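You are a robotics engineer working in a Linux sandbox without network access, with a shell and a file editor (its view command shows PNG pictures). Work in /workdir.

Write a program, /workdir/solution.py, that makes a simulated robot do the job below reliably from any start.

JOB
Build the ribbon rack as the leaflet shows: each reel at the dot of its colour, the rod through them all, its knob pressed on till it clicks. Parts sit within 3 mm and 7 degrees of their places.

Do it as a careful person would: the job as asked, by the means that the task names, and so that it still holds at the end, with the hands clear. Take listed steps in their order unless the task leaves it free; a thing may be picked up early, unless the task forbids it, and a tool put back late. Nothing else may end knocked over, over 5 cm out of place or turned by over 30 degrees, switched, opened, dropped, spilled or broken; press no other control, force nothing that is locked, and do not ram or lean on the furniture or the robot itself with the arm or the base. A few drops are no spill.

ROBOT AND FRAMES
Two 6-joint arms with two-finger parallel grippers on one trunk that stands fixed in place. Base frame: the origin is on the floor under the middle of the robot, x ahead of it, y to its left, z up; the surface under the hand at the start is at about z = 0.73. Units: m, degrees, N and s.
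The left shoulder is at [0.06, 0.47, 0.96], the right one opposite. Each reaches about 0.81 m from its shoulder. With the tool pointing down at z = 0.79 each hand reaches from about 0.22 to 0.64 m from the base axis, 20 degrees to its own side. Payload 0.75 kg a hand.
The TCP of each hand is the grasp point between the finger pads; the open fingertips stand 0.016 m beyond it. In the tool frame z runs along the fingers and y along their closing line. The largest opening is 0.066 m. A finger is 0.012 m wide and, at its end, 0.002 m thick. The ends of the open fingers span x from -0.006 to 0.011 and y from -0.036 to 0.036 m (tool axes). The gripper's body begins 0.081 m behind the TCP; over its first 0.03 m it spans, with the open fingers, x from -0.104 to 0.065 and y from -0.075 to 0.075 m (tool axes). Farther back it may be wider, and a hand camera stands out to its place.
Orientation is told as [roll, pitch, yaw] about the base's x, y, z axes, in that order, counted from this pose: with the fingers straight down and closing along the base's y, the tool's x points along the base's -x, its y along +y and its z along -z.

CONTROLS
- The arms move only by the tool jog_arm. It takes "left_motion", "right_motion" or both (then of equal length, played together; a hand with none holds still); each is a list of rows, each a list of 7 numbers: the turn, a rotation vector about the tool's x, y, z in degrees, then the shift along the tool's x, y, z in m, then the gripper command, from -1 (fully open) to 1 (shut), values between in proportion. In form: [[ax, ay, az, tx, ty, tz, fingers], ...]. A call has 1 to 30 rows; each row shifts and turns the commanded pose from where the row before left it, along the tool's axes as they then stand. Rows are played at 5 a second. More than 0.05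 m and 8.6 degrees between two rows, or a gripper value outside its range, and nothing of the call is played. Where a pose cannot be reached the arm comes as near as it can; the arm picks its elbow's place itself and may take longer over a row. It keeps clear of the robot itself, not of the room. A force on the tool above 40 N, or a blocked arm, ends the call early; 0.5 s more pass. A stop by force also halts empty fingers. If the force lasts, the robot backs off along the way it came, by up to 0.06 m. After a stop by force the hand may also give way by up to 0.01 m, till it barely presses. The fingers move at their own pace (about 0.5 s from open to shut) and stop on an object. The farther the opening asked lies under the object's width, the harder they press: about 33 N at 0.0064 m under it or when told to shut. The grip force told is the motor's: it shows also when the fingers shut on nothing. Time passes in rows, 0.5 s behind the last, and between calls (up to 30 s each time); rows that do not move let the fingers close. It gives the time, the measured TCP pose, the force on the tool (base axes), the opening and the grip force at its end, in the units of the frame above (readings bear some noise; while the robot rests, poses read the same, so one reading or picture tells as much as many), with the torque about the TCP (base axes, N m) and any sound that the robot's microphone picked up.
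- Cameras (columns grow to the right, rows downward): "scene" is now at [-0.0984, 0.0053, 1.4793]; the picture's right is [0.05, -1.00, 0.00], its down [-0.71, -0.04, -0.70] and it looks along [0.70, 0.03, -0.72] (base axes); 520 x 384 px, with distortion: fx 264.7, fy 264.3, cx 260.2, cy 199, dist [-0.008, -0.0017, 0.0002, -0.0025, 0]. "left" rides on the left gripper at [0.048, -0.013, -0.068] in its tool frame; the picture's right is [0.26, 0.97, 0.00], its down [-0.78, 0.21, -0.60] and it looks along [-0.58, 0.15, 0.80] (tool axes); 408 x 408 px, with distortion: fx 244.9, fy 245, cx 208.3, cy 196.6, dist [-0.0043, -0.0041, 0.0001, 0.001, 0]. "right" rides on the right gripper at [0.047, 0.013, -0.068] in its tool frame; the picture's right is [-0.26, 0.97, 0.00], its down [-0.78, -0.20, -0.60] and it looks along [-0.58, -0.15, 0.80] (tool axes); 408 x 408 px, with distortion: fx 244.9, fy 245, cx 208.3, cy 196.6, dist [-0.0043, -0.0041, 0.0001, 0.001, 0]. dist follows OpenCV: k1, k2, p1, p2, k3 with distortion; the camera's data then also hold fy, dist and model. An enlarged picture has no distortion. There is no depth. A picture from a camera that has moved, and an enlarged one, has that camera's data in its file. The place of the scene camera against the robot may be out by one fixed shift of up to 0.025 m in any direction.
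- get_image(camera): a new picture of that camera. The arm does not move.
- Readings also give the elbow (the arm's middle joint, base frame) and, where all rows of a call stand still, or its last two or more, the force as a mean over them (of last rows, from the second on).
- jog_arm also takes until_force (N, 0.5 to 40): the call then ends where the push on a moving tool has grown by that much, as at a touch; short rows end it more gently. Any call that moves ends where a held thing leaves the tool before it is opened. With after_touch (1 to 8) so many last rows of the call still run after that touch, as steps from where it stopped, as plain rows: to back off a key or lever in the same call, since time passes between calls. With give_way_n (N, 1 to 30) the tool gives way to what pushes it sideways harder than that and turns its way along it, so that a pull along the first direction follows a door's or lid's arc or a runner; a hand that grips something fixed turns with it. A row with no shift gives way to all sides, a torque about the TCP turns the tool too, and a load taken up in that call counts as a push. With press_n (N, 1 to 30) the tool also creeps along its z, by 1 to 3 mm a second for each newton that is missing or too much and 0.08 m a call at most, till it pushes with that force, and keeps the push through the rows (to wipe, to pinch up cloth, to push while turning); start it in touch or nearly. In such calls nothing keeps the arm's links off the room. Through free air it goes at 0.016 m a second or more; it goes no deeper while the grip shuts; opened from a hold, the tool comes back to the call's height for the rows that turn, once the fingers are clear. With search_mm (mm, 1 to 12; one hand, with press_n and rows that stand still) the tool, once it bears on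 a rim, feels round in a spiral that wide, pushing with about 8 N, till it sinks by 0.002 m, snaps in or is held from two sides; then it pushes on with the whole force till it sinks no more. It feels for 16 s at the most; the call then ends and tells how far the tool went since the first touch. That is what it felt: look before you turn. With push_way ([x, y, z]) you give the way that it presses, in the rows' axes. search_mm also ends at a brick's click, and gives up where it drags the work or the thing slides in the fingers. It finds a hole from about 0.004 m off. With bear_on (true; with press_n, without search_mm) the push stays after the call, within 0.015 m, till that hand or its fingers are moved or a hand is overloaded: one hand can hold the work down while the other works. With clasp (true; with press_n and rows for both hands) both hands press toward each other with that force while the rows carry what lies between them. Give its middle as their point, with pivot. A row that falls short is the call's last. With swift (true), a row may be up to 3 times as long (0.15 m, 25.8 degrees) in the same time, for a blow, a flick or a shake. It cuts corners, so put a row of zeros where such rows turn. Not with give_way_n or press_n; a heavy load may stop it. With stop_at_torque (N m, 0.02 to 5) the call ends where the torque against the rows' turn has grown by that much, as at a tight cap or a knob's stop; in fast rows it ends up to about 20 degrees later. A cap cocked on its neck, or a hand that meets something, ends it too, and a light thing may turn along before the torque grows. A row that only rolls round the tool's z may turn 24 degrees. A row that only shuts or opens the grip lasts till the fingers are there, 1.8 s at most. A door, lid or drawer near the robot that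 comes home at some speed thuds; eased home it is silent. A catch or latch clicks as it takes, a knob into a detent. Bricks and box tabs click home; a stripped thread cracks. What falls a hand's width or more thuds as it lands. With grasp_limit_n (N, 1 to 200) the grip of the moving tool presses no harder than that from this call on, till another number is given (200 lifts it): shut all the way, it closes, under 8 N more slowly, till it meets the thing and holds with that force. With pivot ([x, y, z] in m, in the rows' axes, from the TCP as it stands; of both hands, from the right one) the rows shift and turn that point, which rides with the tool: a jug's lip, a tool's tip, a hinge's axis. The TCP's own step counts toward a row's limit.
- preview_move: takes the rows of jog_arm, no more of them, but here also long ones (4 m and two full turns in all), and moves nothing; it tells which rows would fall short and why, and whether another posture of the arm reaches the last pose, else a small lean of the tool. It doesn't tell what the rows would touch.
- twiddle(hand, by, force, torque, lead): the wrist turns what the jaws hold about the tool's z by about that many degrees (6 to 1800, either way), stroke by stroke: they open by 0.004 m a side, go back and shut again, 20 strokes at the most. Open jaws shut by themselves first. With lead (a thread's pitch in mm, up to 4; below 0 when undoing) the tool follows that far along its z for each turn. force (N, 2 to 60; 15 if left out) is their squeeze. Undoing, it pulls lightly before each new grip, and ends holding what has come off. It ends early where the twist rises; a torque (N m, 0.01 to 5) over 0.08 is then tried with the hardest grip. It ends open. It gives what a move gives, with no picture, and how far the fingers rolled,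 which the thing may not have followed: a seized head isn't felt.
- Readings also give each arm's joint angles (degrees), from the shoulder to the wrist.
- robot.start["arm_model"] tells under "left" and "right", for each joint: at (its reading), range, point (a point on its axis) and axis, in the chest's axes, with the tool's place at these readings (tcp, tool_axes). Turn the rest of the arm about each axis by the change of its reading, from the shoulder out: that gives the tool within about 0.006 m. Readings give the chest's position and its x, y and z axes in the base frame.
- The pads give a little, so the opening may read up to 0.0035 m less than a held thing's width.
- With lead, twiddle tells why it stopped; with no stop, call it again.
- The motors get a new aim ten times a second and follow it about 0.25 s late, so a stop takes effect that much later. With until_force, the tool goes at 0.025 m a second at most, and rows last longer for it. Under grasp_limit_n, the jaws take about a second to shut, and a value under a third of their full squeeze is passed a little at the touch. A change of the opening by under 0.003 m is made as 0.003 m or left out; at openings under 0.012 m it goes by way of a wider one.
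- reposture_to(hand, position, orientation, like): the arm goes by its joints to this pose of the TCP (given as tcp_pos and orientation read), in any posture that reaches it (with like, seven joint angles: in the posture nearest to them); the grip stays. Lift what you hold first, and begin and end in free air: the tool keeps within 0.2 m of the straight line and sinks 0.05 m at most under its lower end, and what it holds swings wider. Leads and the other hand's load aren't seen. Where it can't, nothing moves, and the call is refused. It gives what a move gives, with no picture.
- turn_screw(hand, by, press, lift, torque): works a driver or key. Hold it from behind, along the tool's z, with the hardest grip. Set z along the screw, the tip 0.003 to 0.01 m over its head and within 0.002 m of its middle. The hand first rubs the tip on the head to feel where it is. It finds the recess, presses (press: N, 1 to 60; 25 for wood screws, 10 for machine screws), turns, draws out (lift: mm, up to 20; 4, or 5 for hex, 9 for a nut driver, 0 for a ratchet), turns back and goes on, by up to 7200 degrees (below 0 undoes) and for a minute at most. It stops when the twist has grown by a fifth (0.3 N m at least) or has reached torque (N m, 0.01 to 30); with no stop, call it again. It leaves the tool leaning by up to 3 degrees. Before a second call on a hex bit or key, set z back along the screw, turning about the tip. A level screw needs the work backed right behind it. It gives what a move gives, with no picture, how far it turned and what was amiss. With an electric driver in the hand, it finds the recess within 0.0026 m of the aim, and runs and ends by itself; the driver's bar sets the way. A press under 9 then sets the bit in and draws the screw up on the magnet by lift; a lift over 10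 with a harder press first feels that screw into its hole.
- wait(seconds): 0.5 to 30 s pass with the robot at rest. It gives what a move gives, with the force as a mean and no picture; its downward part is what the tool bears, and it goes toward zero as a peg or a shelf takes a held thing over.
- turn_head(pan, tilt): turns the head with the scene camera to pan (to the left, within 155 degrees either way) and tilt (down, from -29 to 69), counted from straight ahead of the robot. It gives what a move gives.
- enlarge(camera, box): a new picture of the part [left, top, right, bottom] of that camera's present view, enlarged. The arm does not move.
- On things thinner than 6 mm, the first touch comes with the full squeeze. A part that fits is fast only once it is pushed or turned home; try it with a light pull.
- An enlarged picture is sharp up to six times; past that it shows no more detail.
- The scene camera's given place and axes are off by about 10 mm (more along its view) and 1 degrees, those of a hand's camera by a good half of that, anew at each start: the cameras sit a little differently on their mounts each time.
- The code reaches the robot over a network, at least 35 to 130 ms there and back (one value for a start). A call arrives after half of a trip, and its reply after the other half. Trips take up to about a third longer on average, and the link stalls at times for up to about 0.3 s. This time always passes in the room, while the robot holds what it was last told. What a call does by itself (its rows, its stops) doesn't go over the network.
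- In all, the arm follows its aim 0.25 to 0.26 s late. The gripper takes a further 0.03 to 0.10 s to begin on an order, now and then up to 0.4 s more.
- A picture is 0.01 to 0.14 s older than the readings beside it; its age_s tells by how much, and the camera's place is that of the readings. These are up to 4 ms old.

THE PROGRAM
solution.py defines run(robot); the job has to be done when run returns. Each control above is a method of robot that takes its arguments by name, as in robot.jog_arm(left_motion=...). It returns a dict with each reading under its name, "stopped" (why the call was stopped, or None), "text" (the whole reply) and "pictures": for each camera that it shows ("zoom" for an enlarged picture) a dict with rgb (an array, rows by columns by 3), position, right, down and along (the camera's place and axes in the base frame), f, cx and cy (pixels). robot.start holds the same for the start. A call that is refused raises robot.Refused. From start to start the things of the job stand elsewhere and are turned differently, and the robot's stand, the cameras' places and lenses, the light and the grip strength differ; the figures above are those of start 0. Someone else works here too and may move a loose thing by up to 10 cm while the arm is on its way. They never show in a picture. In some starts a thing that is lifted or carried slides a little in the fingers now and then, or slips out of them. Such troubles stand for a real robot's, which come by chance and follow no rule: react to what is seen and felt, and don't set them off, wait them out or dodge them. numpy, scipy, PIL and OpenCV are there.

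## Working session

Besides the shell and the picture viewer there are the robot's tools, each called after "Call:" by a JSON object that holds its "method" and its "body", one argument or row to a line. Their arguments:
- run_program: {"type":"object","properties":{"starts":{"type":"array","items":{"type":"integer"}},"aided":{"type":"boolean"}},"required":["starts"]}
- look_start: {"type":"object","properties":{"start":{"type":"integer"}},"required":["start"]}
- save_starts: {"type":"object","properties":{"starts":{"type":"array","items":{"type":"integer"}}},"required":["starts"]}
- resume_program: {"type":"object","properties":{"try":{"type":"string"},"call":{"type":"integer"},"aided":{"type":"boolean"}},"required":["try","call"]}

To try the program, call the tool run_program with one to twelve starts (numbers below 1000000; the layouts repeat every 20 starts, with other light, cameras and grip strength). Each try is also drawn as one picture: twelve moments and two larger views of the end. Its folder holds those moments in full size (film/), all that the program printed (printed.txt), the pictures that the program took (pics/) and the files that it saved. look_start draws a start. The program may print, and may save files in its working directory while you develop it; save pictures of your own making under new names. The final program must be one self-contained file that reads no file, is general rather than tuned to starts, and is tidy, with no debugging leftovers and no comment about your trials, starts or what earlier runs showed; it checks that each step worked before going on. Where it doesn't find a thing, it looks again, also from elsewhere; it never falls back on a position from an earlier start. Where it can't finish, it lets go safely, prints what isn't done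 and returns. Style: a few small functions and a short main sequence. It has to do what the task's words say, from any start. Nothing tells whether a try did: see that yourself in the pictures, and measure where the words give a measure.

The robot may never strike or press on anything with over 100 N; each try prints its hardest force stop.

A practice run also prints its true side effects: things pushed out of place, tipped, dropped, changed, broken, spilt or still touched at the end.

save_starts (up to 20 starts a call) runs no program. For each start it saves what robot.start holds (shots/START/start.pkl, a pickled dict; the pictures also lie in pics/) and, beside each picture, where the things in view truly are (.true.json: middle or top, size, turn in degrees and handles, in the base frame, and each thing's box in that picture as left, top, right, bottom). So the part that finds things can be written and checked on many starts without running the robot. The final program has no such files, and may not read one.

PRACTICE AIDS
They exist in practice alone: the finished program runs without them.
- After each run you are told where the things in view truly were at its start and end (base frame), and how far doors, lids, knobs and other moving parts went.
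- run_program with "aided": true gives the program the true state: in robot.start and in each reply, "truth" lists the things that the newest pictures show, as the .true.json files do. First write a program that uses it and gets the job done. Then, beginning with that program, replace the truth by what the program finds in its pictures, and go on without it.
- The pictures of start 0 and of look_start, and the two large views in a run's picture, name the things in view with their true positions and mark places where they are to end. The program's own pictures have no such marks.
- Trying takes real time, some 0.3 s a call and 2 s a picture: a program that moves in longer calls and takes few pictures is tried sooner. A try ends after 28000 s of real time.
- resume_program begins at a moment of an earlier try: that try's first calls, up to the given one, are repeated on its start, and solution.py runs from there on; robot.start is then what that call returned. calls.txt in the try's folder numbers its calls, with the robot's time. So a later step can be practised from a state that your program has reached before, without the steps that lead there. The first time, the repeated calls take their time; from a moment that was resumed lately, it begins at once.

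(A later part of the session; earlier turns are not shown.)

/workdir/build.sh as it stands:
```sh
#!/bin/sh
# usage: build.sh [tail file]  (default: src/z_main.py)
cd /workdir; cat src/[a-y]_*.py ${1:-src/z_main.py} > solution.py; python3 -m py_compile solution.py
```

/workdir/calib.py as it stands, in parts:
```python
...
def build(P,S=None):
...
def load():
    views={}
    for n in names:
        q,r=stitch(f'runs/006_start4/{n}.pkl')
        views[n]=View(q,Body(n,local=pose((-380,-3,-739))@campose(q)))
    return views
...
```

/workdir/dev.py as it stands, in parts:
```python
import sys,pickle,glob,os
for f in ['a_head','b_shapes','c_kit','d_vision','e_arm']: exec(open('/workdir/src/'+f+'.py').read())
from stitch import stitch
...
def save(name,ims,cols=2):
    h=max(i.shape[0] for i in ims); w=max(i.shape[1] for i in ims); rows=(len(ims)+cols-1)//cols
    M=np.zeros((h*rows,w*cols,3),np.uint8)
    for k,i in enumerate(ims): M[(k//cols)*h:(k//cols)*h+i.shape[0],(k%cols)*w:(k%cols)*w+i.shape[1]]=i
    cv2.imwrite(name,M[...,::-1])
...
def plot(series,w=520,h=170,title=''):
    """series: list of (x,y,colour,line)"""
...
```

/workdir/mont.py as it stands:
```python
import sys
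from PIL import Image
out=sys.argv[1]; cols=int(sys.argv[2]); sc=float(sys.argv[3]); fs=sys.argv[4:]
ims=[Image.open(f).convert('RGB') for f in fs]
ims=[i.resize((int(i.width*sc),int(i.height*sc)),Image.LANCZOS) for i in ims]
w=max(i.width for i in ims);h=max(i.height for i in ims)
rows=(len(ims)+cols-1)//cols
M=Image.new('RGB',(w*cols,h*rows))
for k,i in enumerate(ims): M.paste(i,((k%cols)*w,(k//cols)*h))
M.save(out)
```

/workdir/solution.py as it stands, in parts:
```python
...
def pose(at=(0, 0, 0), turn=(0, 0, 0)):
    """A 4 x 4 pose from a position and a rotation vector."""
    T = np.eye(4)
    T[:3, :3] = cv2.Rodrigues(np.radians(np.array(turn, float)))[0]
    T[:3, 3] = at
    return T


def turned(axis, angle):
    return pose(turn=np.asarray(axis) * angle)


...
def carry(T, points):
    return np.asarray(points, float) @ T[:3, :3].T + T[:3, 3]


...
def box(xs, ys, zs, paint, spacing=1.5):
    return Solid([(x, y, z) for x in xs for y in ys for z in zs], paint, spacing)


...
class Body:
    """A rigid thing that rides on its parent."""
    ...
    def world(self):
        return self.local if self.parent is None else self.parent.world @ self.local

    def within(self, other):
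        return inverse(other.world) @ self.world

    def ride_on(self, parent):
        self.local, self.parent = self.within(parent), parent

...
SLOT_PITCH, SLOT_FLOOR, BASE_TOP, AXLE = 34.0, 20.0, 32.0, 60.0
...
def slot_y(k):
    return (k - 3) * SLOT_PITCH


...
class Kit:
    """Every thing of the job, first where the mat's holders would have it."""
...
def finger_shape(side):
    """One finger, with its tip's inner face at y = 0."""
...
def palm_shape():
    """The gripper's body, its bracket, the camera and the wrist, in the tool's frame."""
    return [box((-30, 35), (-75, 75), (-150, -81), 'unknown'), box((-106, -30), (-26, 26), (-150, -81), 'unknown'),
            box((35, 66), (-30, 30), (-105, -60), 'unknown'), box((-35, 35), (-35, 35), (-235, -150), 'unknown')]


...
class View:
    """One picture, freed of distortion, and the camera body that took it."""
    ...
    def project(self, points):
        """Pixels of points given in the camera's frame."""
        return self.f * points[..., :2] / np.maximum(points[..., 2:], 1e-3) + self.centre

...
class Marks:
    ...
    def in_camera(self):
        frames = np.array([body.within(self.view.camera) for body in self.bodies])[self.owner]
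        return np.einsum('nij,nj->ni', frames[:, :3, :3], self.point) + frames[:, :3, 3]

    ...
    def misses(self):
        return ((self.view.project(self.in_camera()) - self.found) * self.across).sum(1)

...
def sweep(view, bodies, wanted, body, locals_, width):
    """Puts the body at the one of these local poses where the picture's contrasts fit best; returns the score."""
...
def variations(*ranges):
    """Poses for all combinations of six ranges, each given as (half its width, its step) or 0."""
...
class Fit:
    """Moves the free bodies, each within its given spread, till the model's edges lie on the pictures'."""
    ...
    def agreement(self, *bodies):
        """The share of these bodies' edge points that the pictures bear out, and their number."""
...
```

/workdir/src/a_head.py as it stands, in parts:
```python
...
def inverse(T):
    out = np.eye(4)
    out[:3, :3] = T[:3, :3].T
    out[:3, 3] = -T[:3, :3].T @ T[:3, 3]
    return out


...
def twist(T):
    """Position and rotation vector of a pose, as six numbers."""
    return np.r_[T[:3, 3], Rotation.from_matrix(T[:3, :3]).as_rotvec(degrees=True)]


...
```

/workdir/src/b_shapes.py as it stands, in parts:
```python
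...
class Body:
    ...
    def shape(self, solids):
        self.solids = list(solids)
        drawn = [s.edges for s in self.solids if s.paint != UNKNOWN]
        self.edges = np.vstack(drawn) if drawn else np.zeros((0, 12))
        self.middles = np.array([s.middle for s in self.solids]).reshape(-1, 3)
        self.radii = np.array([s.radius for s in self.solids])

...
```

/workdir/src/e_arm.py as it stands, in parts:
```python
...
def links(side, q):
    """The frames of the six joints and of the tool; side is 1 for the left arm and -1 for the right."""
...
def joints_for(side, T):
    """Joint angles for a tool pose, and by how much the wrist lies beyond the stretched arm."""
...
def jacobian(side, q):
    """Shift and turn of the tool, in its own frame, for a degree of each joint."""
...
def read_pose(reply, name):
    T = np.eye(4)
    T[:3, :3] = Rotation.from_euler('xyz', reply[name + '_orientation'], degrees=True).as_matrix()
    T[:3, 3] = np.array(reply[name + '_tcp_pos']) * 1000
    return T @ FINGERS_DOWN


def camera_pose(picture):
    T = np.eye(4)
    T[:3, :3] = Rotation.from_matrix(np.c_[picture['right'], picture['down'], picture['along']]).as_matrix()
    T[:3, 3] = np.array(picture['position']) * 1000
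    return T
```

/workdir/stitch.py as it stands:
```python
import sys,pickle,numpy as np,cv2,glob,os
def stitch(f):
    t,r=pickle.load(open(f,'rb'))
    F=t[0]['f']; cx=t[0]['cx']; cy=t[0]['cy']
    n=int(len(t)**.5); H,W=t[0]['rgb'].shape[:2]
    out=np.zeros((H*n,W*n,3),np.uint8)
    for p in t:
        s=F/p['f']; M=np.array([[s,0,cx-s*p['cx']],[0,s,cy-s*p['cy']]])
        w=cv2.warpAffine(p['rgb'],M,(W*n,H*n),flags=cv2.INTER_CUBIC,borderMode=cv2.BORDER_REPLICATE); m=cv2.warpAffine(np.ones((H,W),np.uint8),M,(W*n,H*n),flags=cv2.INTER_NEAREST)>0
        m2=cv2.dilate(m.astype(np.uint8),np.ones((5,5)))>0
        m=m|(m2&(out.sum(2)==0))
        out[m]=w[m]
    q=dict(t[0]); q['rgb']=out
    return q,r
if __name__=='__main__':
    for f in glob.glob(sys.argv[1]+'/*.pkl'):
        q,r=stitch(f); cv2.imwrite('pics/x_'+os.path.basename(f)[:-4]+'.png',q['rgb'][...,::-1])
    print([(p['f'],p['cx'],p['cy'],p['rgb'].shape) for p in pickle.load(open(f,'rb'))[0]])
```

View /workdir/pics/m1.png

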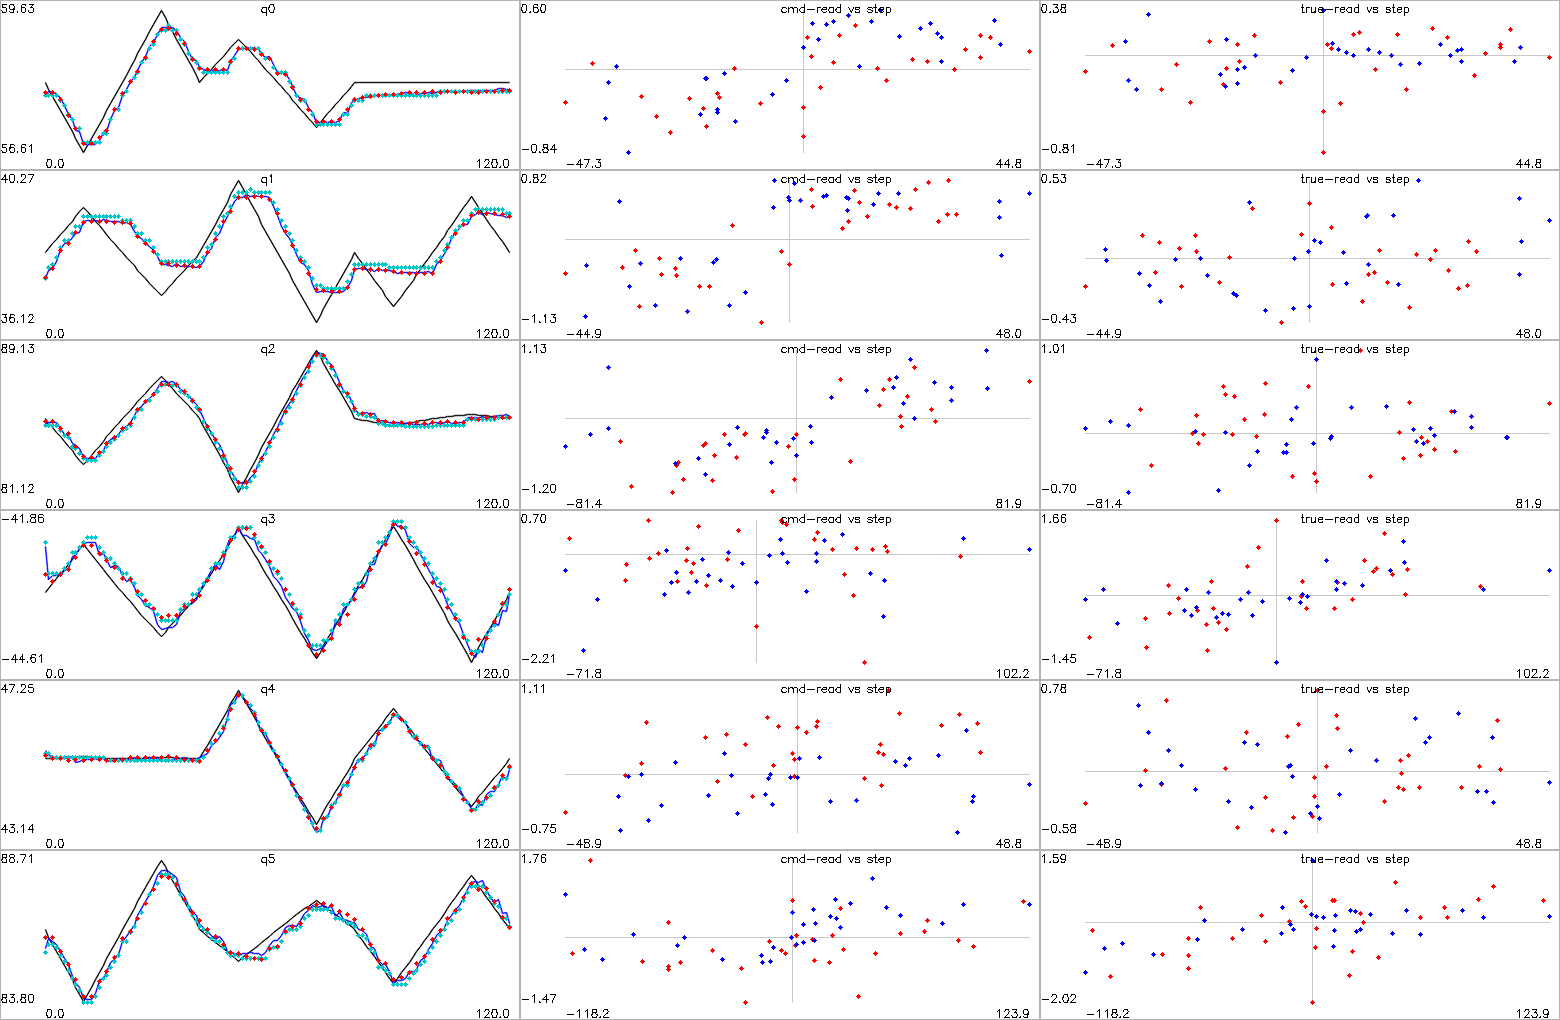

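```bash
cd /workdir && cat > t8.py <<'E'
from dev import *
out=pickle.load(open('e1.pkl','rb'))
def feats(side,R):
    q=joints_for(side,R)[0]; J=jacobian(side,q); L=links(side,q)
    back=R[:3,:3].T
    base=np.r_[np.c_[back,back@np.radians(np.cross(Z,R[:3,3]-(400,0,739)))],np.c_[np.zeros((3,3)),back@Z]]
    # torque of a weight at the hand
    down=back@-Z
    tau=J.T@np.r_[down,np.radians(np.cross((0,0,-110),down))]/np.radians(300)
    return J,base,J*tau,J*np.sign(tau)
for h,side in (('right',-1),('left',1)):
    rr=[o for o in out if o[0]=='rand' and o[1]==h and o[5]>0.8]
    E=np.concatenate([twist(inverse(o[3])@o[4]) for o in rr]); W=np.tile([1,1,1,3,3,3],len(rr))
    for use in ((0,),(0,1),(0,1,2),(0,1,2,3)):
        A=np.vstack([np.hstack([feats(side,o[3])[k] for k in use]) for o in rr])
        x=np.linalg.solve((A*W[:,None]).T@(A*W[:,None])+np.eye(A.shape[1])*0.05,(A*W[:,None]).T@(E*W))
        print(h,use,(E-A@x).reshape(-1,6).std(0),x)
st=[o for o in out if o[0].startswith('step') and o[4] is not None]
e=np.array([twist(inverse(o[3])@o[4]) for o in st]); print(e.std(0), np.diff(e,axis=0).std(0)/1.41)
e=np.array([twist(inverse(links(-1,o[6][[0,1,3,4,5,6]])[-1])@o[4]) for o in st]); print(e.std(0), np.diff(e,axis=0).std(0)/1.41)
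start,log=pickle.load(open('runs/008_start4/log.pkl','rb'))
st2=[l for l in log if l[0].startswith('step') and l[4]]
e=np.array([twist(inverse(read_pose(l[4],'right'))@o[4]) for o,l in zip(st,st2)]); print('after',e.std(0), np.diff(e,axis=0).std(0)/1.41)
C=[camera_pose(l[4]['pictures']['right']) for l in st2]; M=inverse(st[0][4])@C[0]
e=np.array([twist(inverse(c@inverse(M))@o[4]) for o,c in zip(st,C)]); print('campose',e.std(0), np.diff(e,axis=0).std(0)/1.41)
print(st2[0][4]['pictures']['right']['position'],st2[0][4]['pictures']['right']['right'],st2[0][4]['right_tcp_pos'])
rr=[(o,l) for o,l in zip(out,log) if o[0]=='rand']
print(np.array([twist(inverse(o[3])@read_pose(l[4],o[1])) for o,l in rr]).std(0))
E
python3 t8.py
```

```text
right (0,) [0.87 0.95 0.48 0.13 0.19 0.09] [-0.42  0.04 -0.16  0.98  0.45  2.18]
right (0, 1) [0.36 0.45 0.49 0.11 0.15 0.09] [-0.29 -0.16 -0.03  0.95  0.59  2.7  -0.27 -0.5  -1.06  0.44]
right (0, 1, 2) [0.36 0.46 0.44 0.1  0.14 0.09] [-0.29 -0.45  0.23  1.05  0.6   2.69 -0.29 -0.52 -1.39  0.45 -0.    0.17 -0.29 -1.61  0.05  0.  ]
right (0, 1, 2, 3) [0.36 0.45 0.44 0.1  0.14 0.09] [-0.29 -0.22  0.11  1.05  0.6   2.69 -0.3  -0.53 -1.37  0.45 -0.    0.17 -0.29 -1.48  0.25  0.    0.   -0.22  0.11 -0.02 -0.02  0.01]
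left (0,) [0.48 0.63 0.83 0.25 0.2  0.12] [-0.82 -0.25  0.56  1.67  0.51 -2.28]
left (0, 1) [0.55 0.72 0.75 0.22 0.21 0.12] [-0.85 -0.24  0.43  1.68  0.54 -2.5  -0.17  0.35 -0.55  0.17]
left (0, 1, 2) [0.5  0.67 0.73 0.2  0.18 0.11] [-0.81 -0.93  1.26  1.77  0.58 -2.43 -0.08  0.22 -1.15  0.14 -0.    0.41 -0.9  -1.85 -1.49  0.  ]
left (0, 1, 2, 3) [0.49 0.65 0.72 0.2  0.18 0.11] [-0.82 -0.45  0.62  1.78  0.57 -2.46 -0.13  0.3  -1.1   0.15 -0.    0.4  -0.9  -1.57 -1.77 -0.   -0.02 -0.45  0.62 -0.05  0.03  0.03]
[0.17 0.16 0.13 0.04 0.06 0.04] [0.13 0.16 0.14 0.05 0.04 0.03]
[0.39 0.3  0.26 0.05 0.06 0.05] [0.34 0.26 0.21 0.04 0.04 0.04]Traceback (most recent call last):
  File "/workdir/t8.py", line 23, in <module>
    e=np.array([twist(inverse(read_pose(l[4],'right'))@o[4]) for o,l in zip(st,st2)]); print('after',e.std(0), np.diff(e,axis=0).std(0)/1.41)
                              ~~~~~~~~~^^^^^^^^^^^^^^
  File "<string>", line 45, in read_pose
KeyError: 'right_orientation'
```

```bash
cd /workdir && cat > t9.py <<'E'
from dev import *
start,log=pickle.load(open('runs/008_start4/log.pkl','rb'))
L=[];Tq=[]
for tag,h,T,r,p in log:
    if h!='right' or not tag.startswith('step'): continue
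    R=read_pose(r,h); q=joints_for(-1,R)[0]; qc=joints_for(-1,T)[0]; J=jacobian(-1,q)
    w=np.r_[R[:3,:3].T@r[h+'_wrist_force'],R[:3,:3].T@r[h+'_ft_torque']]
    tau=np.degrees(J[:3].T/1000)@w[:3]+J[3:].T@w[3:]
    L.append(qc-q);Tq.append(tau)
L=np.array(L);Tq=np.array(Tq)
save('pics/m1.png',[plot([(L[:,j],Tq[:,j],(0,0,255),0)],title='q%d torque vs lag; slope %.0f Nm/rad'%(j,np.degrees(np.polyfit(L[:,j],Tq[:,j],1)[0]))) for j in range(6)],2)
E
python3 t9.py
```

```text
(no output)
```

View /workdir/pics/m1.png

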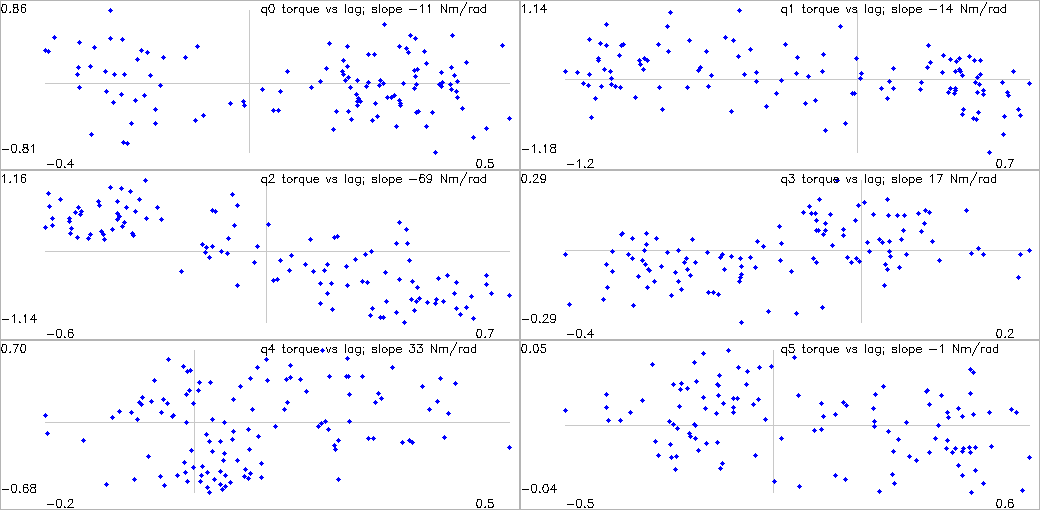

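```bash
cd /workdir
cat > src/e_arm.py <<'E'
# ---------------------------------------------------------------- the arms

FINGERS_DOWN = np.diag([-1.0, 1.0, -1.0, 1.0])
UPPER_ARM, FOREARM, WRIST = np.array([60.0, 0, 300]), 300.0, 200.0
LONGEST_SPAN, FULL_OPENING = 600.0, 66.0
JOINT_LOW, JOINT_HIGH = np.array([-170, -100, 5, -170, 0, -170]), np.array([170, 68, 170, 170, 122, 170])
DEAD_BAND = np.array([0.26, 0.55, 0.38, 0.1, 0.12, 0.2])


def links(side, q):
    """The frames of the six joints and of the tool; side is 1 for the left arm and -1 for the right."""
    frames = [pose((60, 470 * side, 960), (0, 0, -side * q[0]))]
    for at, axis, angle in (((0, 0, 0), Y, q[1]), (UPPER_ARM, Y, q[2]), (FOREARM * Z, -side * Z, q[3]),
                            ((0, 0, 0), Y, q[4]), ((0, 0, 0), -side * Z, q[5]), (WRIST * Z, Z, 0)):
        frames.append(frames[-1] @ pose(at, axis * angle))
    return frames


def joints_for(side, T):
    """Joint angles for one or many tool poses, and the distance from the shoulder to the wrist."""
    wrist = T[..., :3, 3] - WRIST * T[..., :3, 2] - (60, 470 * side, 960)
    upper, span = np.linalg.norm(UPPER_ARM), np.linalg.norm(wrist, axis=-1)
    bend = np.arccos(np.clip((span ** 2 - upper ** 2 - FOREARM ** 2) / (2 * upper * FOREARM), -1, 1))
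    lean = np.arctan2(np.hypot(wrist[..., 0], wrist[..., 1]), wrist[..., 2])
    lean -= np.arctan2(FOREARM * np.sin(bend), upper + FOREARM * np.cos(bend))
    offset, swing = np.arctan2(UPPER_ARM[0], UPPER_ARM[2]), np.arctan2(wrist[..., 1], wrist[..., 0])
    R = Rotation.from_euler('yz', np.stack([lean + bend, swing], -1).reshape(-1, 2)).inv().as_matrix()
    R = R.reshape(T.shape[:-2] + (3, 3)) @ T[..., :3, :3]
    roll, spin = np.arctan2(R[..., 1, 2], R[..., 0, 2]), np.arctan2(R[..., 2, 1], -R[..., 2, 0])
    pitch = np.arccos(np.clip(R[..., 2, 2], -1, 1))
    return np.degrees(np.stack([-side * swing, lean - offset, bend + offset, -side * roll, pitch, -side * spin], -1)), span


def jacobian(side, q):
    """Shift and turn of the tool, in its own frame, for a degree of each joint."""
    frames = links(side, q)
    back = inverse(frames[-1])
    columns = []
    for frame, axis in zip(frames, (-side * Z, Y, Y, -side * Z, Y, -side * Z)):
        local = back @ frame
        way = local[:3, :3] @ axis
        columns.append(np.r_[np.radians(np.cross(local[:3, 3], way)), way])
    return np.array(columns).T


def read_pose(reply, name):
    T = np.eye(4)
    T[:3, :3] = Rotation.from_euler('xyz', reply[name + '_orientation'], degrees=True).as_matrix()
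    T[:3, 3] = np.array(reply[name + '_tcp_pos']) * 1000
    return T @ FINGERS_DOWN


def camera_pose(picture):
    T = np.eye(4)
    T[:3, :3] = Rotation.from_matrix(np.c_[picture['right'], picture['down'], picture['along']]).as_matrix()
    T[:3, 3] = np.array(picture['position']) * 1000
    return T


def between(A, B, share):
    step = twist(inverse(A) @ B) * share
    return A @ pose(step[:3], step[3:])


def apart(A, B):
    """The distance and the angle between two poses."""
    step = twist(inverse(A) @ B)
    return np.linalg.norm(step[:3]), np.linalg.norm(step[3:])


class Arm:
    """One arm. `hand` is where the hand truly is, from the readings and what the pictures have taught."""

    def __init__(self, robot, name, side):
        self.robot, self.name, self.side = robot, name, side
        self.hand = Body('hand', palm_shape())
        self.fingers = [Body('finger', finger_shape(s), self.hand) for s in (-1, 1)]
        self.bodies = [self.hand] + self.fingers
        picture = robot.start['pictures'][name]
        self.camera = Body('camera', (), self.hand, inverse(read_pose(robot.start, name)) @ camera_pose(picture))
        self.errors = np.zeros(10)
        self.doubt = np.diag([1, 1, 1, 2, 2, 3, 20, 20, 3, 1.5]) ** 2
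        self.rest, self.seen_at = np.zeros(6), np.eye(4)
        self.width = FULL_OPENING
        self.take_reading(robot.start)
        self.aim = self.q.copy()

    @property
    def stand(self):
        return pose(self.errors[6:9], self.errors[9] * Z)

    def joints(self, T):
        """The readings at which the hand would truly be at T."""
        return joints_for(self.side, inverse(self.stand) @ T)[0] - self.errors[:6]

    def tool(self, q):
        return self.stand @ links(self.side, q + self.errors[:6])[-1]

    def take_reading(self, reply):
        self.q = joints_for(self.side, read_pose(reply, self.name))[0]
        self.opening = reply[self.name + '_opening'] * 1000
        self.force = np.array(reply[self.name + '_wrist_force'])
        self.squeeze = reply[self.name + '_finger_force']
        T = self.tool(self.q)
        distance, angle = apart(self.seen_at, T)
        rest = self.rest * np.exp(-(distance / 80) ** 2 - (angle / 25) ** 2)
        self.hand.local = T @ pose(rest[:3], rest[3:])
        for finger, s in zip(self.fingers, (-1, 1)):
            finger.local = pose(s * self.opening / 2 * Y)

    def error_terms(self):
        T = self.hand.local
        back = T[:3, :3].T
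        stand = np.block([[back, (back @ np.radians(np.cross(Z, T[:3, 3])))[:, None]], [np.zeros((3, 3)), back[:, 2:]]])
        return np.c_[jacobian(self.side, self.q), stand]

    def spread(self):
        terms = self.error_terms()
        return np.sqrt(np.diag(terms @ self.doubt @ terms.T)) + (1.5, 1.5, 1.5, 0.5, 0.5, 0.5)

    def learn(self, covariance):
        """Takes the hand's pose, just fitted to a picture, into the model of the readings' errors."""
        terms = self.error_terms()
        noise = 4 * covariance + np.diag([1, 1, 1, 0.08, 0.08, 0.08])
        gain = self.doubt @ terms.T @ np.linalg.inv(terms @ self.doubt @ terms.T + noise)
        self.errors += gain @ twist(inverse(self.tool(self.q)) @ self.hand.local)
        self.doubt -= gain @ terms @ self.doubt
        self.seen_at = self.tool(self.q)
        self.rest = twist(inverse(self.seen_at) @ self.hand.local)

    def rows(self, aims):
        poses = [links(self.side, q)[-1] for q in [self.aim, *aims]]
        steps = [twist(inverse(a) @ b) for a, b in zip(poses, poses[1:])]
        return [[*map(float, np.r_[s[3:], s[:3] / 1000]), 1 - 2 * float(self.width) / FULL_OPENING] for s in steps]

    def play(self, aims, **options):
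        """Commands these joint angles, one row each; returns the reply."""
        for first in range(0, len(aims), 30):
            part = aims[first:first + 30]
            reply = self.robot.jog_arm(**{self.name + '_motion': self.rows(part)}, **options)
            self.aim = np.array(part[-1])
            self.take_reading(reply)
            if reply['stopped']:
                break
        return reply

    def follow(self, path, **options):
        """Moves through these joint angles, commanding each joint ahead by its dead band."""
        aims, before = [], self.q
        lead = np.clip(self.aim - self.q, -DEAD_BAND, DEAD_BAND)
        surplus = self.aim - self.q - lead
        for q in path:
            lead = np.clip(lead + 15 * (q - before), -DEAD_BAND, DEAD_BAND)
            aims.append(q + lead + surplus * (np.sign(q - self.q) == np.sign(surplus)))
            before = q
        return self.play(aims, **options)

    def line(self, T, step):
        """Joint angles along the straight way to T, about `step` apart."""
        here = self.hand.local
        distance, angle = apart(here, T)
        n = int(max(distance / step, angle / min(5, step / 2))) + 1
        return self.joints(np.array([between(here, T, k / n) for k in range(1, n + 1)])) + self.q - self.joints(here)

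    def glide(self, T, step=10, **options):
        return self.follow(self.line(T, step), **options)

    def arc(self, q):
        """Joint angles along the joints' own way to q, easing out at the end."""
        n = int(np.abs(q - self.q).max() / 8) + 2
        while True:
            path = self.q + np.outer(np.sin(np.linspace(0, np.pi / 2, n + 1)), q - self.q)
            poses = [self.tool(p) for p in path]
            over = np.max([np.array(apart(a, b)) / (38, 7) for a, b in zip(poses, poses[1:])])
            if over <= 1:
                return path[1:]
            n = int(n * over) + 1

    def set_fingers(self, width, **options):
        self.width = width
        return self.play([self.aim] * 2, **options)
E
cat > src/f_eyes.py <<'E'
# ---------------------------------------------------------------- looking

class Bench:
    """The robot, the kit and what is known of where everything is."""

    def __init__(self, robot):
        self.robot, self.kit = robot, Kit()
        self.left, self.right = self.arms = Arm(robot, 'left', 1), Arm(robot, 'right', -1)
        self.head = Body('head camera', local=camera_pose(robot.start['pictures']['scene']))

    @property
    def bodies(self):
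        return [self.kit.table] + self.kit.things + self.left.bodies + self.right.bodies

    def other(self, arm):
        return self.left if arm is self.right else self.right

    def find_mat(self, picture):
        kit, view = self.kit, View(picture, self.head)
        scene = [kit.table] + kit.things
        around = kit.mat.local @ variations((160, 10), (200, 10), 0, 0, 0, (8, 4))
        sweep(view, [kit.table, kit.mat], [kit.mat], kit.mat, around, 4)
        free = {kit.mat: [20, 20, 0, 0, 0, 3], self.head: [3, 3, 10, 1, 1, 1]}
        Fit([view], scene, free, [kit.mat], (7, 4, 3))
        sweep(view, scene, [kit.base], kit.base, kit.base.local @ variations((90, 6), (140, 7), 0, 0, 0, (32, 4)), 2.5)
        return Fit([view], scene, {**free, kit.base: [10, 10, 0, 0, 0, 5]}, kit.things, (4, 3))

    def calibrate(self, arm, views):
        """Finds how the hand's camera sits from the outline of the fingers."""
        walls = [box((-900, 900), (-900, 900), (300, 310), 'white', 500), box((-310, -300), (-900, 900), (-900, 900), 'white', 500)]
        scene = arm.fingers + [Body('backdrop', walls, arm.hand)]
        given, tries = arm.camera.local, []
        for shift in np.r_[[(0, 0, 0)], 5 * np.eye(3), -5 * np.eye(3)]:
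            arm.camera.local = pose(shift) @ given
            fit = Fit(views, scene, {arm.camera: [6, 6, 6, 0.5, 0.5, 0.5]}, arm.fingers, (20, 12, 7, 4, 3))
            tries.append((fit.agreement()[0], arm.camera.local))
        agreement, arm.camera.local = max(tries, key=lambda t: t[0])
        return agreement

    def view(self, arm):
        return View(self.robot.get_image(camera=arm.name)['pictures'][arm.name], arm.camera)

    def close_view(self, arm, point, size):
        """An enlarged picture, `size` pixels wide, round a point of the world."""
        whole = View(self.robot.start['pictures'][arm.name], arm.camera)
        corner = np.clip(whole.project(carry(inverse(arm.camera.world), point)) - size / 2, 0, whole.size - size)
        left, top = (int(c) for c in corner)
        return View(self.robot.enlarge(camera=arm.name, box=[left, top, left + size, top + size])['pictures']['zoom'], arm.camera)

    def look(self, arm, free=None, views=None):
        """Fits the hand, and the free things with it, to a new picture of its camera."""
        views, spread, things = views or [self.view(arm)], arm.spread(), self.kit.things
        if spread[3:].max() > 1.5:
            turns = arm.camera.local @ variations(0, 0, 0, (10, 1), (10, 1), (6, 2)) @ inverse(arm.camera.local)
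            sweep(views[0], self.bodies, things, arm.hand, arm.hand.local @ turns, 5)
        fit = Fit(views, self.bodies, {arm.hand: spread, **(free or {})}, things)
        if fit.agreement()[0] > 0.5:
            arm.learn(fit.covariance[:6, :6])
        return fit
E
cat > exp/common.py <<'E'
import pickle
np.set_printoptions(precision=2,suppress=True,linewidth=200)
def tool(at,yaw=0,pitch=0,roll=0):
    return pose(at)@turned(Z,yaw)@turned(Y,-pitch)@turned(X,roll)@FINGERS_DOWN
SHOT=[0]
def shot(name,fit=None,views=None,sc=2):
    for k,m in enumerate(fit.marks if fit else views):
        v=m.view if fit else m
        im=cv2.resize(v.rgb.astype(np.uint8),None,fx=sc,fy=sc,interpolation=cv2.INTER_CUBIC)
        if fit:
            px=v.project(m.in_camera()); ok=(m.weight>0.1)&(np.abs(m.misses())<1.2)
            for p,g in zip(px,ok): cv2.circle(im,tuple(np.round(((p+0.5)*sc-0.5)*16).astype(int)),14,(0,255,0) if g else (255,0,255),-1,cv2.LINE_AA,4)
        SHOT[0]+=1; cv2.imwrite('s%03d_%s.jpg'%(SHOT[0],name),im[...,::-1],[cv2.IMWRITE_JPEG_QUALITY,92])
def go(arm,T): return arm.follow(arm.arc(arm.joints(T)))
def servo(b,arm,target,free=None,n=4,tol=0.3,tag=''):
    for k in range(n):
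        f=b.look(arm,free); e=twist(inverse(arm.hand.local)@target())
        print(' servo',tag,e,np.array(f.agreement()),'lag',arm.aim-arm.q)
        if np.linalg.norm(e[:3])<tol and np.linalg.norm(e[3:])<tol: break
        if k<n-1: arm.glide(target(),5)
    return f
def setup(robot):
    b=Bench(robot); b.find_mat(robot.start['pictures']['scene'])
    for arm in b.arms:
        print('calib',b.calibrate(arm,[View(robot.start['pictures'][arm.name],arm.camera)]))
    M=b.kit.mat.world
    for arm in b.arms:
        for T in (tool((-20,arm.side*200,170),0,10),tool((-60,arm.side*280,150),arm.side*-30,40)):
            go(arm,M@T); f=b.look(arm); print(arm.name,np.array(f.agreement()),arm.errors)
    return b
E
cat > exp/e2.py <<'E'
def run(robot):
    b=setup(robot); kit=b.kit; R,L=b.right,b.left
    d=kit.dividers[0]; G=tool((-9,0,42),0,40)
    R.width=24
    go(R,d.world@G@pose((0,0,-50)))
    shot('pre',servo(b,R,lambda:d.world@G@pose((0,0,-35)),{d:[1,1,0,0,0,1]},tag='pre'))
    R.glide(d.world@G,8)
    shot('at',servo(b,R,lambda:d.world@G,None,tag='at'))
    print(R.set_fingers(0)['text'])
    f=b.look(R,{d:[1,1,1,2,2,2]}); shot('grip',f); print(twist(d.local),twist(R.hand.within(d)@inverse(G)))
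    d.ride_on(R.hand)
    R.glide(pose((0,0,20))@R.hand.local,4); R.glide(pose((0,0,60))@R.hand.local,10)
    f=b.look(R,{d:[2,2,2,3,3,3]}); shot('up',f); print(twist(R.hand.within(d)@inverse(G)),f.spread(d),f.agreement(d))
    slot=lambda k,h:kit.base.world@pose((0,slot_y(k),BASE_TOP+h))@inverse(d.local)
    go(R,slot(1,40)); f=b.look(R,{kit.base:[3,3,0,0,0,2],d:[1,1,1,1,1,1]}); shot('over',f); print(twist(R.hand.within(d)@inverse(G)),twist(kit.base.local))
    eye=kit.base.world@pose((0,slot_y(1),40))
    go(L,eye@tool((-10,110,70),-90,20)); f=b.look(L); shot('watch',f)
    v=b.close_view(L,d.world[:3,3],100); shot('bottom',views=[v])
    R.glide(slot(1,8),8)
    shot('hover',servo(b,R,lambda:slot(1,2),{d:[.5,.5,.5,.5,.5,.5],kit.base:[.5,.5,0,0,0,.3]},8,0.25,tag='hover'))
    print(twist(d.within(kit.base)))
    vs=[b.close_view(R,d.world[:3,3],200),b.close_view(L,d.world[:3,3],100)]; shot('hov2',views=vs)
    for h in (0,-2,-4,-7,-10,-13,-16,-19):
        z=d.within(kit.base)[2,3]
        r=R.glide(slot(1,h),2); f=b.look(R,{d:[.5,.5,.5,.5,.5,.5],kit.base:[.5,.5,0,0,0,.3]})
        print(h,twist(d.within(kit.base)),R.force,R.aim-R.q,r['stopped'],twist(kit.base.local))
    shot('in',f); shot('in2',views=[b.close_view(L,d.world[:3,3],100)])
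    R.set_fingers(20); d.ride_on(kit.base); R.glide(R.hand.local@pose((0,0,-50)))
    f=b.look(R,{d:[1,1,2,2,2,2]}); shot('out',f); print(twist(d.local))
E
cat exp/common.py exp/e2.py > /tmp/t.py; ./build.sh /tmp/t.py; cat > x.sh <<'E'
#!/bin/sh
cd /workdir; cat exp/common.py exp/$1.py > /tmp/t.py; ./build.sh /tmp/t.py
E
chmod +x x.sh; sed -i "s/for f in \['a_head','b_shapes','c_kit','d_vision','e_arm'\]: exec(open('\/workdir\/src\/'+f+'.py').read())/for f in sorted(glob.glob('\/workdir\/src\/[a-y]_*.py')): exec(compile(open(f).read(),f,'exec'))/" dev.py; head -3 dev.py
```

```text
import sys,pickle,glob,os
for f in sorted(glob.glob('/workdir/src/[a-y]_*.py')): exec(compile(open(f).read(),f,'exec'))
from stitch import stitch
```

Call:
{"method": "run_program", "body": {
  "starts": [4]
}}

```text
start 4: the program crashed; ended at 13 s after 9 calls; force stops 0; side effects: none; picture: runs/009_start4/film.png
truly, at the start (base frame, m): ribbon rack base middle [0.443, 0.025, 0.759], turned -99.0 degrees; rack end middle [0.31, -0.247, 0.766], turned -90.0 degrees; rack end middle [0.31, -0.337, 0.766], turned -90.0 degrees; rack divider middle [0.475, -0.198, 0.766], turned -90.0 degrees; rack divider middle [0.475, -0.246, 0.766], turned -90.0 degrees; rack divider middle [0.475, -0.294, 0.766], turned -90.0 degrees; rack divider middle [0.475, -0.342, 0.766], turned -90.0 degrees; rack divider middle [0.474, -0.39, 0.766], turned -90.0 degrees; ribbon reel middle [0.342, 0.308, 0.767], turned 0.0 degrees; ribbon reel middle [0.467, 0.233, 0.767], turned 0.0 degrees; ribbon reel middle [0.343, 0.383, 0.767], turned 0.0 degrees; ribbon reel middle [0.467, 0.383, 0.767], turned 0.0 degrees; ribbon reel middle [0.342, 0.233, 0.767], turned 0.0 degrees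; ribbon reel middle [0.467, 0.308, 0.767], turned 0.0 degrees; reel rod middle [0.33, 0.002, 0.755], turned 180.0 degrees; guide rail middle [0.283, 0.003, 0.75], turned -90.0 degrees
truly, at the end (base frame, m): ribbon rack base middle [0.443, 0.025, 0.759], turned -99.0 degrees; rack end middle [0.31, -0.247, 0.766], turned -90.0 degrees; rack end middle [0.31, -0.337, 0.766], turned -90.0 degrees; rack divider middle [0.475, -0.198, 0.766], turned -90.0 degrees; rack divider middle [0.475, -0.246, 0.766], turned -90.0 degrees; rack divider middle [0.475, -0.294, 0.766], turned -90.0 degrees; rack divider middle [0.475, -0.342, 0.766], turned -90.0 degrees; rack divider middle [0.474, -0.39, 0.766], turned -90.0 degrees; ribbon reel middle [0.342, 0.308, 0.767], turned 0.0 degrees; ribbon reel middle [0.467, 0.233, 0.767], turned 0.0 degrees; ribbon reel middle [0.343, 0.383, 0.767], turned 0.0 degrees; ribbon reel middle [0.467, 0.383, 0.767], turned 0.0 degrees; ribbon reel middle [0.342, 0.233, 0.767], turned 0.0 degrees; ribbon reel middle [0.467, 0.308, 0.767], turned 0.0 degrees; reel rod middle [0.33, 0.002, 0.755], turned 180.0 degrees; guide rail middle [0.283, 0.003, 0.75], turned -90.0 degrees
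calib 0.9401197604790419
calib 0.9030303030303031
left [  0.97 458.  ] [-0.07  0.15  0.01  1.44  0.4  -1.28 20.72 -0.21  0.12 -0.79]
left [  0.92 408.  ] [-0.36 -0.11  0.04  1.73  0.68 -2.4  22.6  -5.82 -1.51 -0.15]
right [  0.96 713.  ] [-0.54  0.05 -0.05  0.84  0.24  2.16 19.07 -8.3   0.07 -0.41]
right [  0.93 567.  ] [ -0.4   -0.04  -0.19   0.9    0.64   2.65  19.08 -11.45  -1.04  -0.03]
Traceback (most recent call last):
  File "solution.py", line 753, in run
    go(R,d.world@G@pose((0,0,-50)))
    ~~^^^^^^^^^^^^^^^^^^^^^^^^^^^^^
  File "solution.py", line 732, in go
    def go(arm,T): return arm.follow(arm.arc(arm.joints(T)))
                          ~~~~~~~~~~^^^^^^^^^^^^^^^^^^^^^^^^
  File "solution.py", line 634, in follow
    return self.play(aims, **options)
           ~~~~~~~~~^^^^^^^^^^^^^^^^^
  File "solution.py", line 618, in play
    reply = self.robot.jog_arm(**{self.name + '_motion': self.rows(part)}, **options)
Refused: row 1 steps farther than a row can; nothing moved
```

```bash
cd /workdir && python3 - <<'E'
import re
s=open('src/e_arm.py').read()
s=s.replace('''        for first in range(0, len(aims), 30):
''','''        aims = self.in_steps(aims)
        for first in range(0, len(aims), 30):
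''')
s=s.replace('''    def play(self, aims, **options):''','''    def in_steps(self, aims):
        """The aims with more between them where a step is longer than a row may be."""
        out = [self.aim]
        for q in aims:
            before = out[-1]
            n = int(max(np.array(apart(links(self.side, before)[-1], links(self.side, q)[-1])) / (42, 7.5))) + 1
            out += [before + (q - before) * k / n for k in range(1, n + 1)]
        return out[1:]

    def play(self, aims, **options):''')
a=s.index('    def arc('); b=s.index('    def set_fingers')
s=s[:a]+'''    def arc(self, q):
        """Joint angles along the joints' own way to q, easing in and out."""
        distance, angle = apart(self.tool(self.q), self.tool(q))
        n = int(max(distance / 28, angle / 5, np.abs(q - self.q).max() / 6)) + 3
        return self.q + np.outer(0.5 - 0.5 * np.cos(np.arange(1, n + 1) * np.pi / n), q - self.q)

'''+s[b:]
open('src/e_arm.py','w').write(s)
E
./x.sh e2
```

```text
(no output)
```

Call:
{"method": "run_program", "body": {
  "starts": [4]
}}

```text
start 4: the program ran to its end; ended at 64 s after 72 calls; force stops 0; side effects: none; picture: runs/010_start4/film.png
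truly, at the start (base frame, m): ribbon rack base middle [0.443, 0.025, 0.759], turned -99.0 degrees; rack end middle [0.31, -0.247, 0.766], turned -90.0 degrees; rack end middle [0.31, -0.337, 0.766], turned -90.0 degrees; rack divider middle [0.475, -0.198, 0.766], turned -90.0 degrees; rack divider middle [0.475, -0.246, 0.766], turned -90.0 degrees; rack divider middle [0.475, -0.294, 0.766], turned -90.0 degrees; rack divider middle [0.475, -0.342, 0.766], turned -90.0 degrees; rack divider middle [0.474, -0.39, 0.766], turned -90.0 degrees; ribbon reel middle [0.342, 0.308, 0.767], turned 0.0 degrees; ribbon reel middle [0.467, 0.233, 0.767], turned 0.0 degrees; ribbon reel middle [0.343, 0.383, 0.767], turned 0.0 degrees; ribbon reel middle [0.467, 0.383, 0.767], turned 0.0 degrees; ribbon reel middle [0.342, 0.233, 0.767], turned 0.0 degrees; ribbon reel middle [0.467, 0.308, 0.767], turned 0.0 degrees; reel rod middle [0.33, 0.002, 0.755], turned 180.0 degrees; guide rail middle [0.283, 0.003, 0.75], turned -90.0 degrees
truly, at the end (base frame, m): ribbon rack base middle [0.443, 0.025, 0.759], turned -99.0 degrees; rack end middle [0.31, -0.247, 0.766], turned -90.0 degrees; rack end middle [0.31, -0.337, 0.766], turned -90.0 degrees; rack divider middle [0.432, -0.042, 0.786], turned -99.0 degrees; rack divider middle [0.475, -0.245, 0.766], turned -90.0 degrees; rack divider middle [0.475, -0.293, 0.766], turned -90.0 degrees; rack divider middle [0.475, -0.341, 0.766], turned -90.0 degrees; rack divider middle [0.474, -0.389, 0.766], turned -90.0 degrees; ribbon reel middle [0.342, 0.308, 0.767], turned 0.0 degrees; ribbon reel middle [0.467, 0.233, 0.767], turned 0.0 degrees; ribbon reel middle [0.343, 0.383, 0.767], turned 0.0 degrees; ribbon reel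 middle [0.468, 0.383, 0.767], turned 0.0 degrees; ribbon reel middle [0.342, 0.233, 0.767], turned 0.0 degrees; ribbon reel middle [0.467, 0.308, 0.767], turned 0.0 degrees; reel rod middle [0.33, 0.002, 0.755], turned 180.0 degrees; guide rail middle [0.283, 0.004, 0.75], turned -90.0 degrees
1, 0.96]
chest axes: [[1.0, 0.0, 0.0], [0.0, 1.0, 0.0], [0.0, 0.0, 1.0]]
head pan, tilt: [-2.3, 44.4]
[  95.32 -200.21    0.15    0.66    0.23   -0.15] [ 0.97 -0.68  0.52 -0.92 -0.15 -0.31]
[ 0.03 -0.43  0.71 -0.71 -0.27 -0.5 ] [0.5  0.21 0.99 0.34 2.07 0.64] (np.float64(0.9210526315789473), np.int64(38))
[-0.1  -0.32  0.74 -0.67 -0.26 -0.33] [62.   21.78  0.   -0.   -0.   -9.07]
 servo hover [ 4.22  0.36  4.89 -0.13 -0.06  0.18] [  0.94 404.  ] lag [-0.28  0.6   0.42 -0.13 -0.31  0.52]
 servo hover [-0.18 -0.08 -0.71 -0.14 -0.03 -0.08] [  0.96 360.  ] lag [ 0.03  0.48  0.49 -0.24 -0.4   0.13]
 servo hover [-2.06 -0.23 -0.35 -0.1   0.04  0.37] [  0.95 368.  ] lag [ 0.12 -0.77  0.47 -0.02 -0.29  0.18]
 servo hover [-2.17 -0.13 -0.3  -0.15 -0.01  0.38] [  0.96 367.  ] lag [-0.44 -0.91  0.43  0.07 -0.35  0.27]
 servo hover [-0.48  0.43 -2.2  -0.1  -0.14  0.07] [  0.97 381.  ] lag [-0.29 -1.07  0.32  0.22 -0.04  0.15]
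 servo hover [-0.85  0.34 -0.28 -0.27 -0.02 -0.01] [  0.96 386.  ] lag [ 0.27 -1.25  0.55 -0.21 -0.18  0.18]
 servo hover [ 1.15  0.15 -0.24 -0.06  0.07 -0.16] [  0.96 391.  ] lag [-0.26 -1.18  0.55 -0.16 -0.17 -0.19]
 servo hover [-0.63  0.64  0.42  0.03 -0.12 -0.  ] [  0.96 403.  ] lag [ 0.24 -1.04  0.33  0.1  -0.19 -0.2 ]
[ -0.84 -68.61  33.89   0.02   0.12   0.01]
0 [ -0.2  -67.22  31.9    0.08   0.06   0.12] [-1.5 -2.3  0.6] [-0.07  0.52 -0.34 -0.23 -0.05  0.27] None [61.75 22.12 -0.    0.   -0.   -9.01]
-2 [  0.16 -68.37  29.39  -0.31   0.07   0.09] [-0.7 -1.3  0. ] [-0.17  0.41  0.57 -0.31 -0.2   0.63] None [61.76 22.13 -0.    0.   -0.   -9.01]
-4 [  0.1  -68.07  27.62   0.02   0.03  -0.01] [0.2 0.5 1.9] [ 0.3   0.59  0.45 -0.37 -0.1   0.54] None [61.75 22.15 -0.    0.   -0.   -9.01]
-7 [  0.28 -68.42  24.21  -0.1   -0.18  -0.24] [ 0.  -0.2  0.9] [ 0.23  0.39  0.21  0.02 -0.24  0.04] None [61.76 22.17 -0.    0.   -0.   -8.97]
-10 [  0.19 -68.54  21.33  -0.27  -0.17   0.02] [0.7 0.3 1.6] [-0.31  0.4   0.55  0.14 -0.54 -0.1 ] None [61.75 22.17 -0.    0.   -0.   -8.99]
-13 [  0.24 -68.06  19.72   0.04   0.12   0.18] [-0.5  0.2  5.8] [-0.21  0.68  0.49 -0.03 -0.34  0.48] None [61.78 22.19 -0.    0.   -0.   -9.  ]
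-16 [  0.51 -67.6   19.68   0.11   0.1    0.1 ] [-3.8 -5.5  5.5] [ 0.33  1.11 -0.37 -0.33 -0.41  0.82] None [61.77 22.22 -0.    0.   -0.   -9.03]
-19 [  1.22 -67.37  19.88   0.09  -0.58  -0.2 ] [-7.  -9.1 12.8] [ 0.24  1.64 -0.32  0.07 -0.94  0.7 ] None [61.75 22.22 -0.    0.   -0.   -9.  ]
[ -0.45 -66.38  10.16   1.77  -0.21   0.12]
```

```bash
cd /workdir && head -32 runs/010_start4/printed.txt | cut -c1-200; ls runs/010_start4/*.jpg; python3 mont.py pics/m1.png 4 0.55 runs/010_start4/s*.jpg
```

```text
calib 0.9401197604790419
calib 0.9030303030303031
left [  0.96 483.  ] [-0.07  0.15  0.01  1.41  0.43 -1.22 20.63 -0.5   0.12 -0.79]
left [  0.92 394.  ] [-0.36 -0.11  0.09  1.7   0.68 -2.38 22.72 -6.15 -1.35 -0.14]
right [  0.95 720.  ] [-0.55  0.07 -0.04  0.76  0.25  2.27 18.59 -8.14  0.03 -0.45]
right [  0.93 569.  ] [ -0.38   0.03  -0.23   0.79   0.69   2.92  18.24 -12.13  -0.94   0.04]
 servo pre [-6.18  3.11 15.74 -0.5  -1.57 -3.01] [  0.99 398.  ] lag [ 0.13  0.88 -0.79  0.01  0.27 -0.13]
 servo pre [-0.99 -2.14  0.09  0.3  -0.1   0.02] [  0.98 379.  ] lag [-0.44  0.76 -0.59 -0.5   0.02  0.26]
 servo pre [ 0.24  2.37 -1.41 -0.21 -0.07  0.27] [  0.99 385.  ] lag [-0.16 -0.67  0.35 -0.27  0.32 -0.16]
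 servo pre [-1.31 -0.88  0.71 -0.14 -0.05 -0.44] [  0.99 375.  ] lag [ 0.02 -0.72 -0.39 -0.12 -0.09 -0.02]
 servo at [ 0.59 -1.42  0.03  0.24 -0.31 -0.3 ] [  0.95 298.  ] lag [-0.22  0.64 -0.24 -0.88  0.23  0.74]
 servo at [ 0.79 -0.98 -0.21  0.28  0.29  0.11] [  0.95 297.  ] lag [ 0.26  0.51  0.51  0.02  0.36 -0.02]
 servo at [-1.67  0.02 -0.06 -0.02 -0.13 -0.09] [  0.96 287.  ] lag [ 0.14 -0.13  0.33  0.23  0.47 -0.53]
 servo at [ 0.49  0.13  0.16 -0.34 -0.05  0.03] [  0.96 299.  ] lag [-0.34 -0.58 -0.15 -0.72  0.14  0.48]
t: 26.6
left_tcp_pos: [0.318, 0.2734, 0.8916]
left_orientation: [-0.5, -40.8, -30.3]
left_wrist_force: [0.4, 0.0, 0.3]
left_mean force: [0.83, -0.7, -0.15]
left_ft_torque: [0.05, 0.01, 0.0]
left_opening: 0.0659
left_finger_force: 0.2
left_joint angles: [41.5, -12.3, 0.0, 150.3, -75.8, 7.0, 84.2]
left_elbow: [0.056, 0.4741, 1.266]
right_tcp_pos: [0.4655, -0.1934, 0.782]
right_orientation: [-2.7, -39.7, 4.5]
right_wrist_force: [0.2, 0.3, -0.4]
right_mean force: [-0.74, -0.23, -0.1]
right_ft_torque: [-0.03, -0.05, 0.0]
right_opening: 0.0051
right_finger_force: 33.0
right_joint angles: [44.8, 33.3, 0.0, 110.5, -79.2, 27.2, 111.7]
runs/010_start4/s001_pre.jpg
runs/010_start4/s002_at.jpg
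runs/010_start4/s003_grip.jpg
runs/010_start4/s004_up.jpg
runs/010_start4/s005_over.jpg
runs/010_start4/s006_watch.jpg
runs/010_start4/s007_bottom.jpg
runs/010_start4/s008_hover.jpg
runs/010_start4/s009_hov2.jpg
runs/010_start4/s010_hov2.jpg
runs/010_start4/s011_in.jpg
runs/010_start4/s012_in2.jpg
runs/010_start4/s013_out.jpg
```

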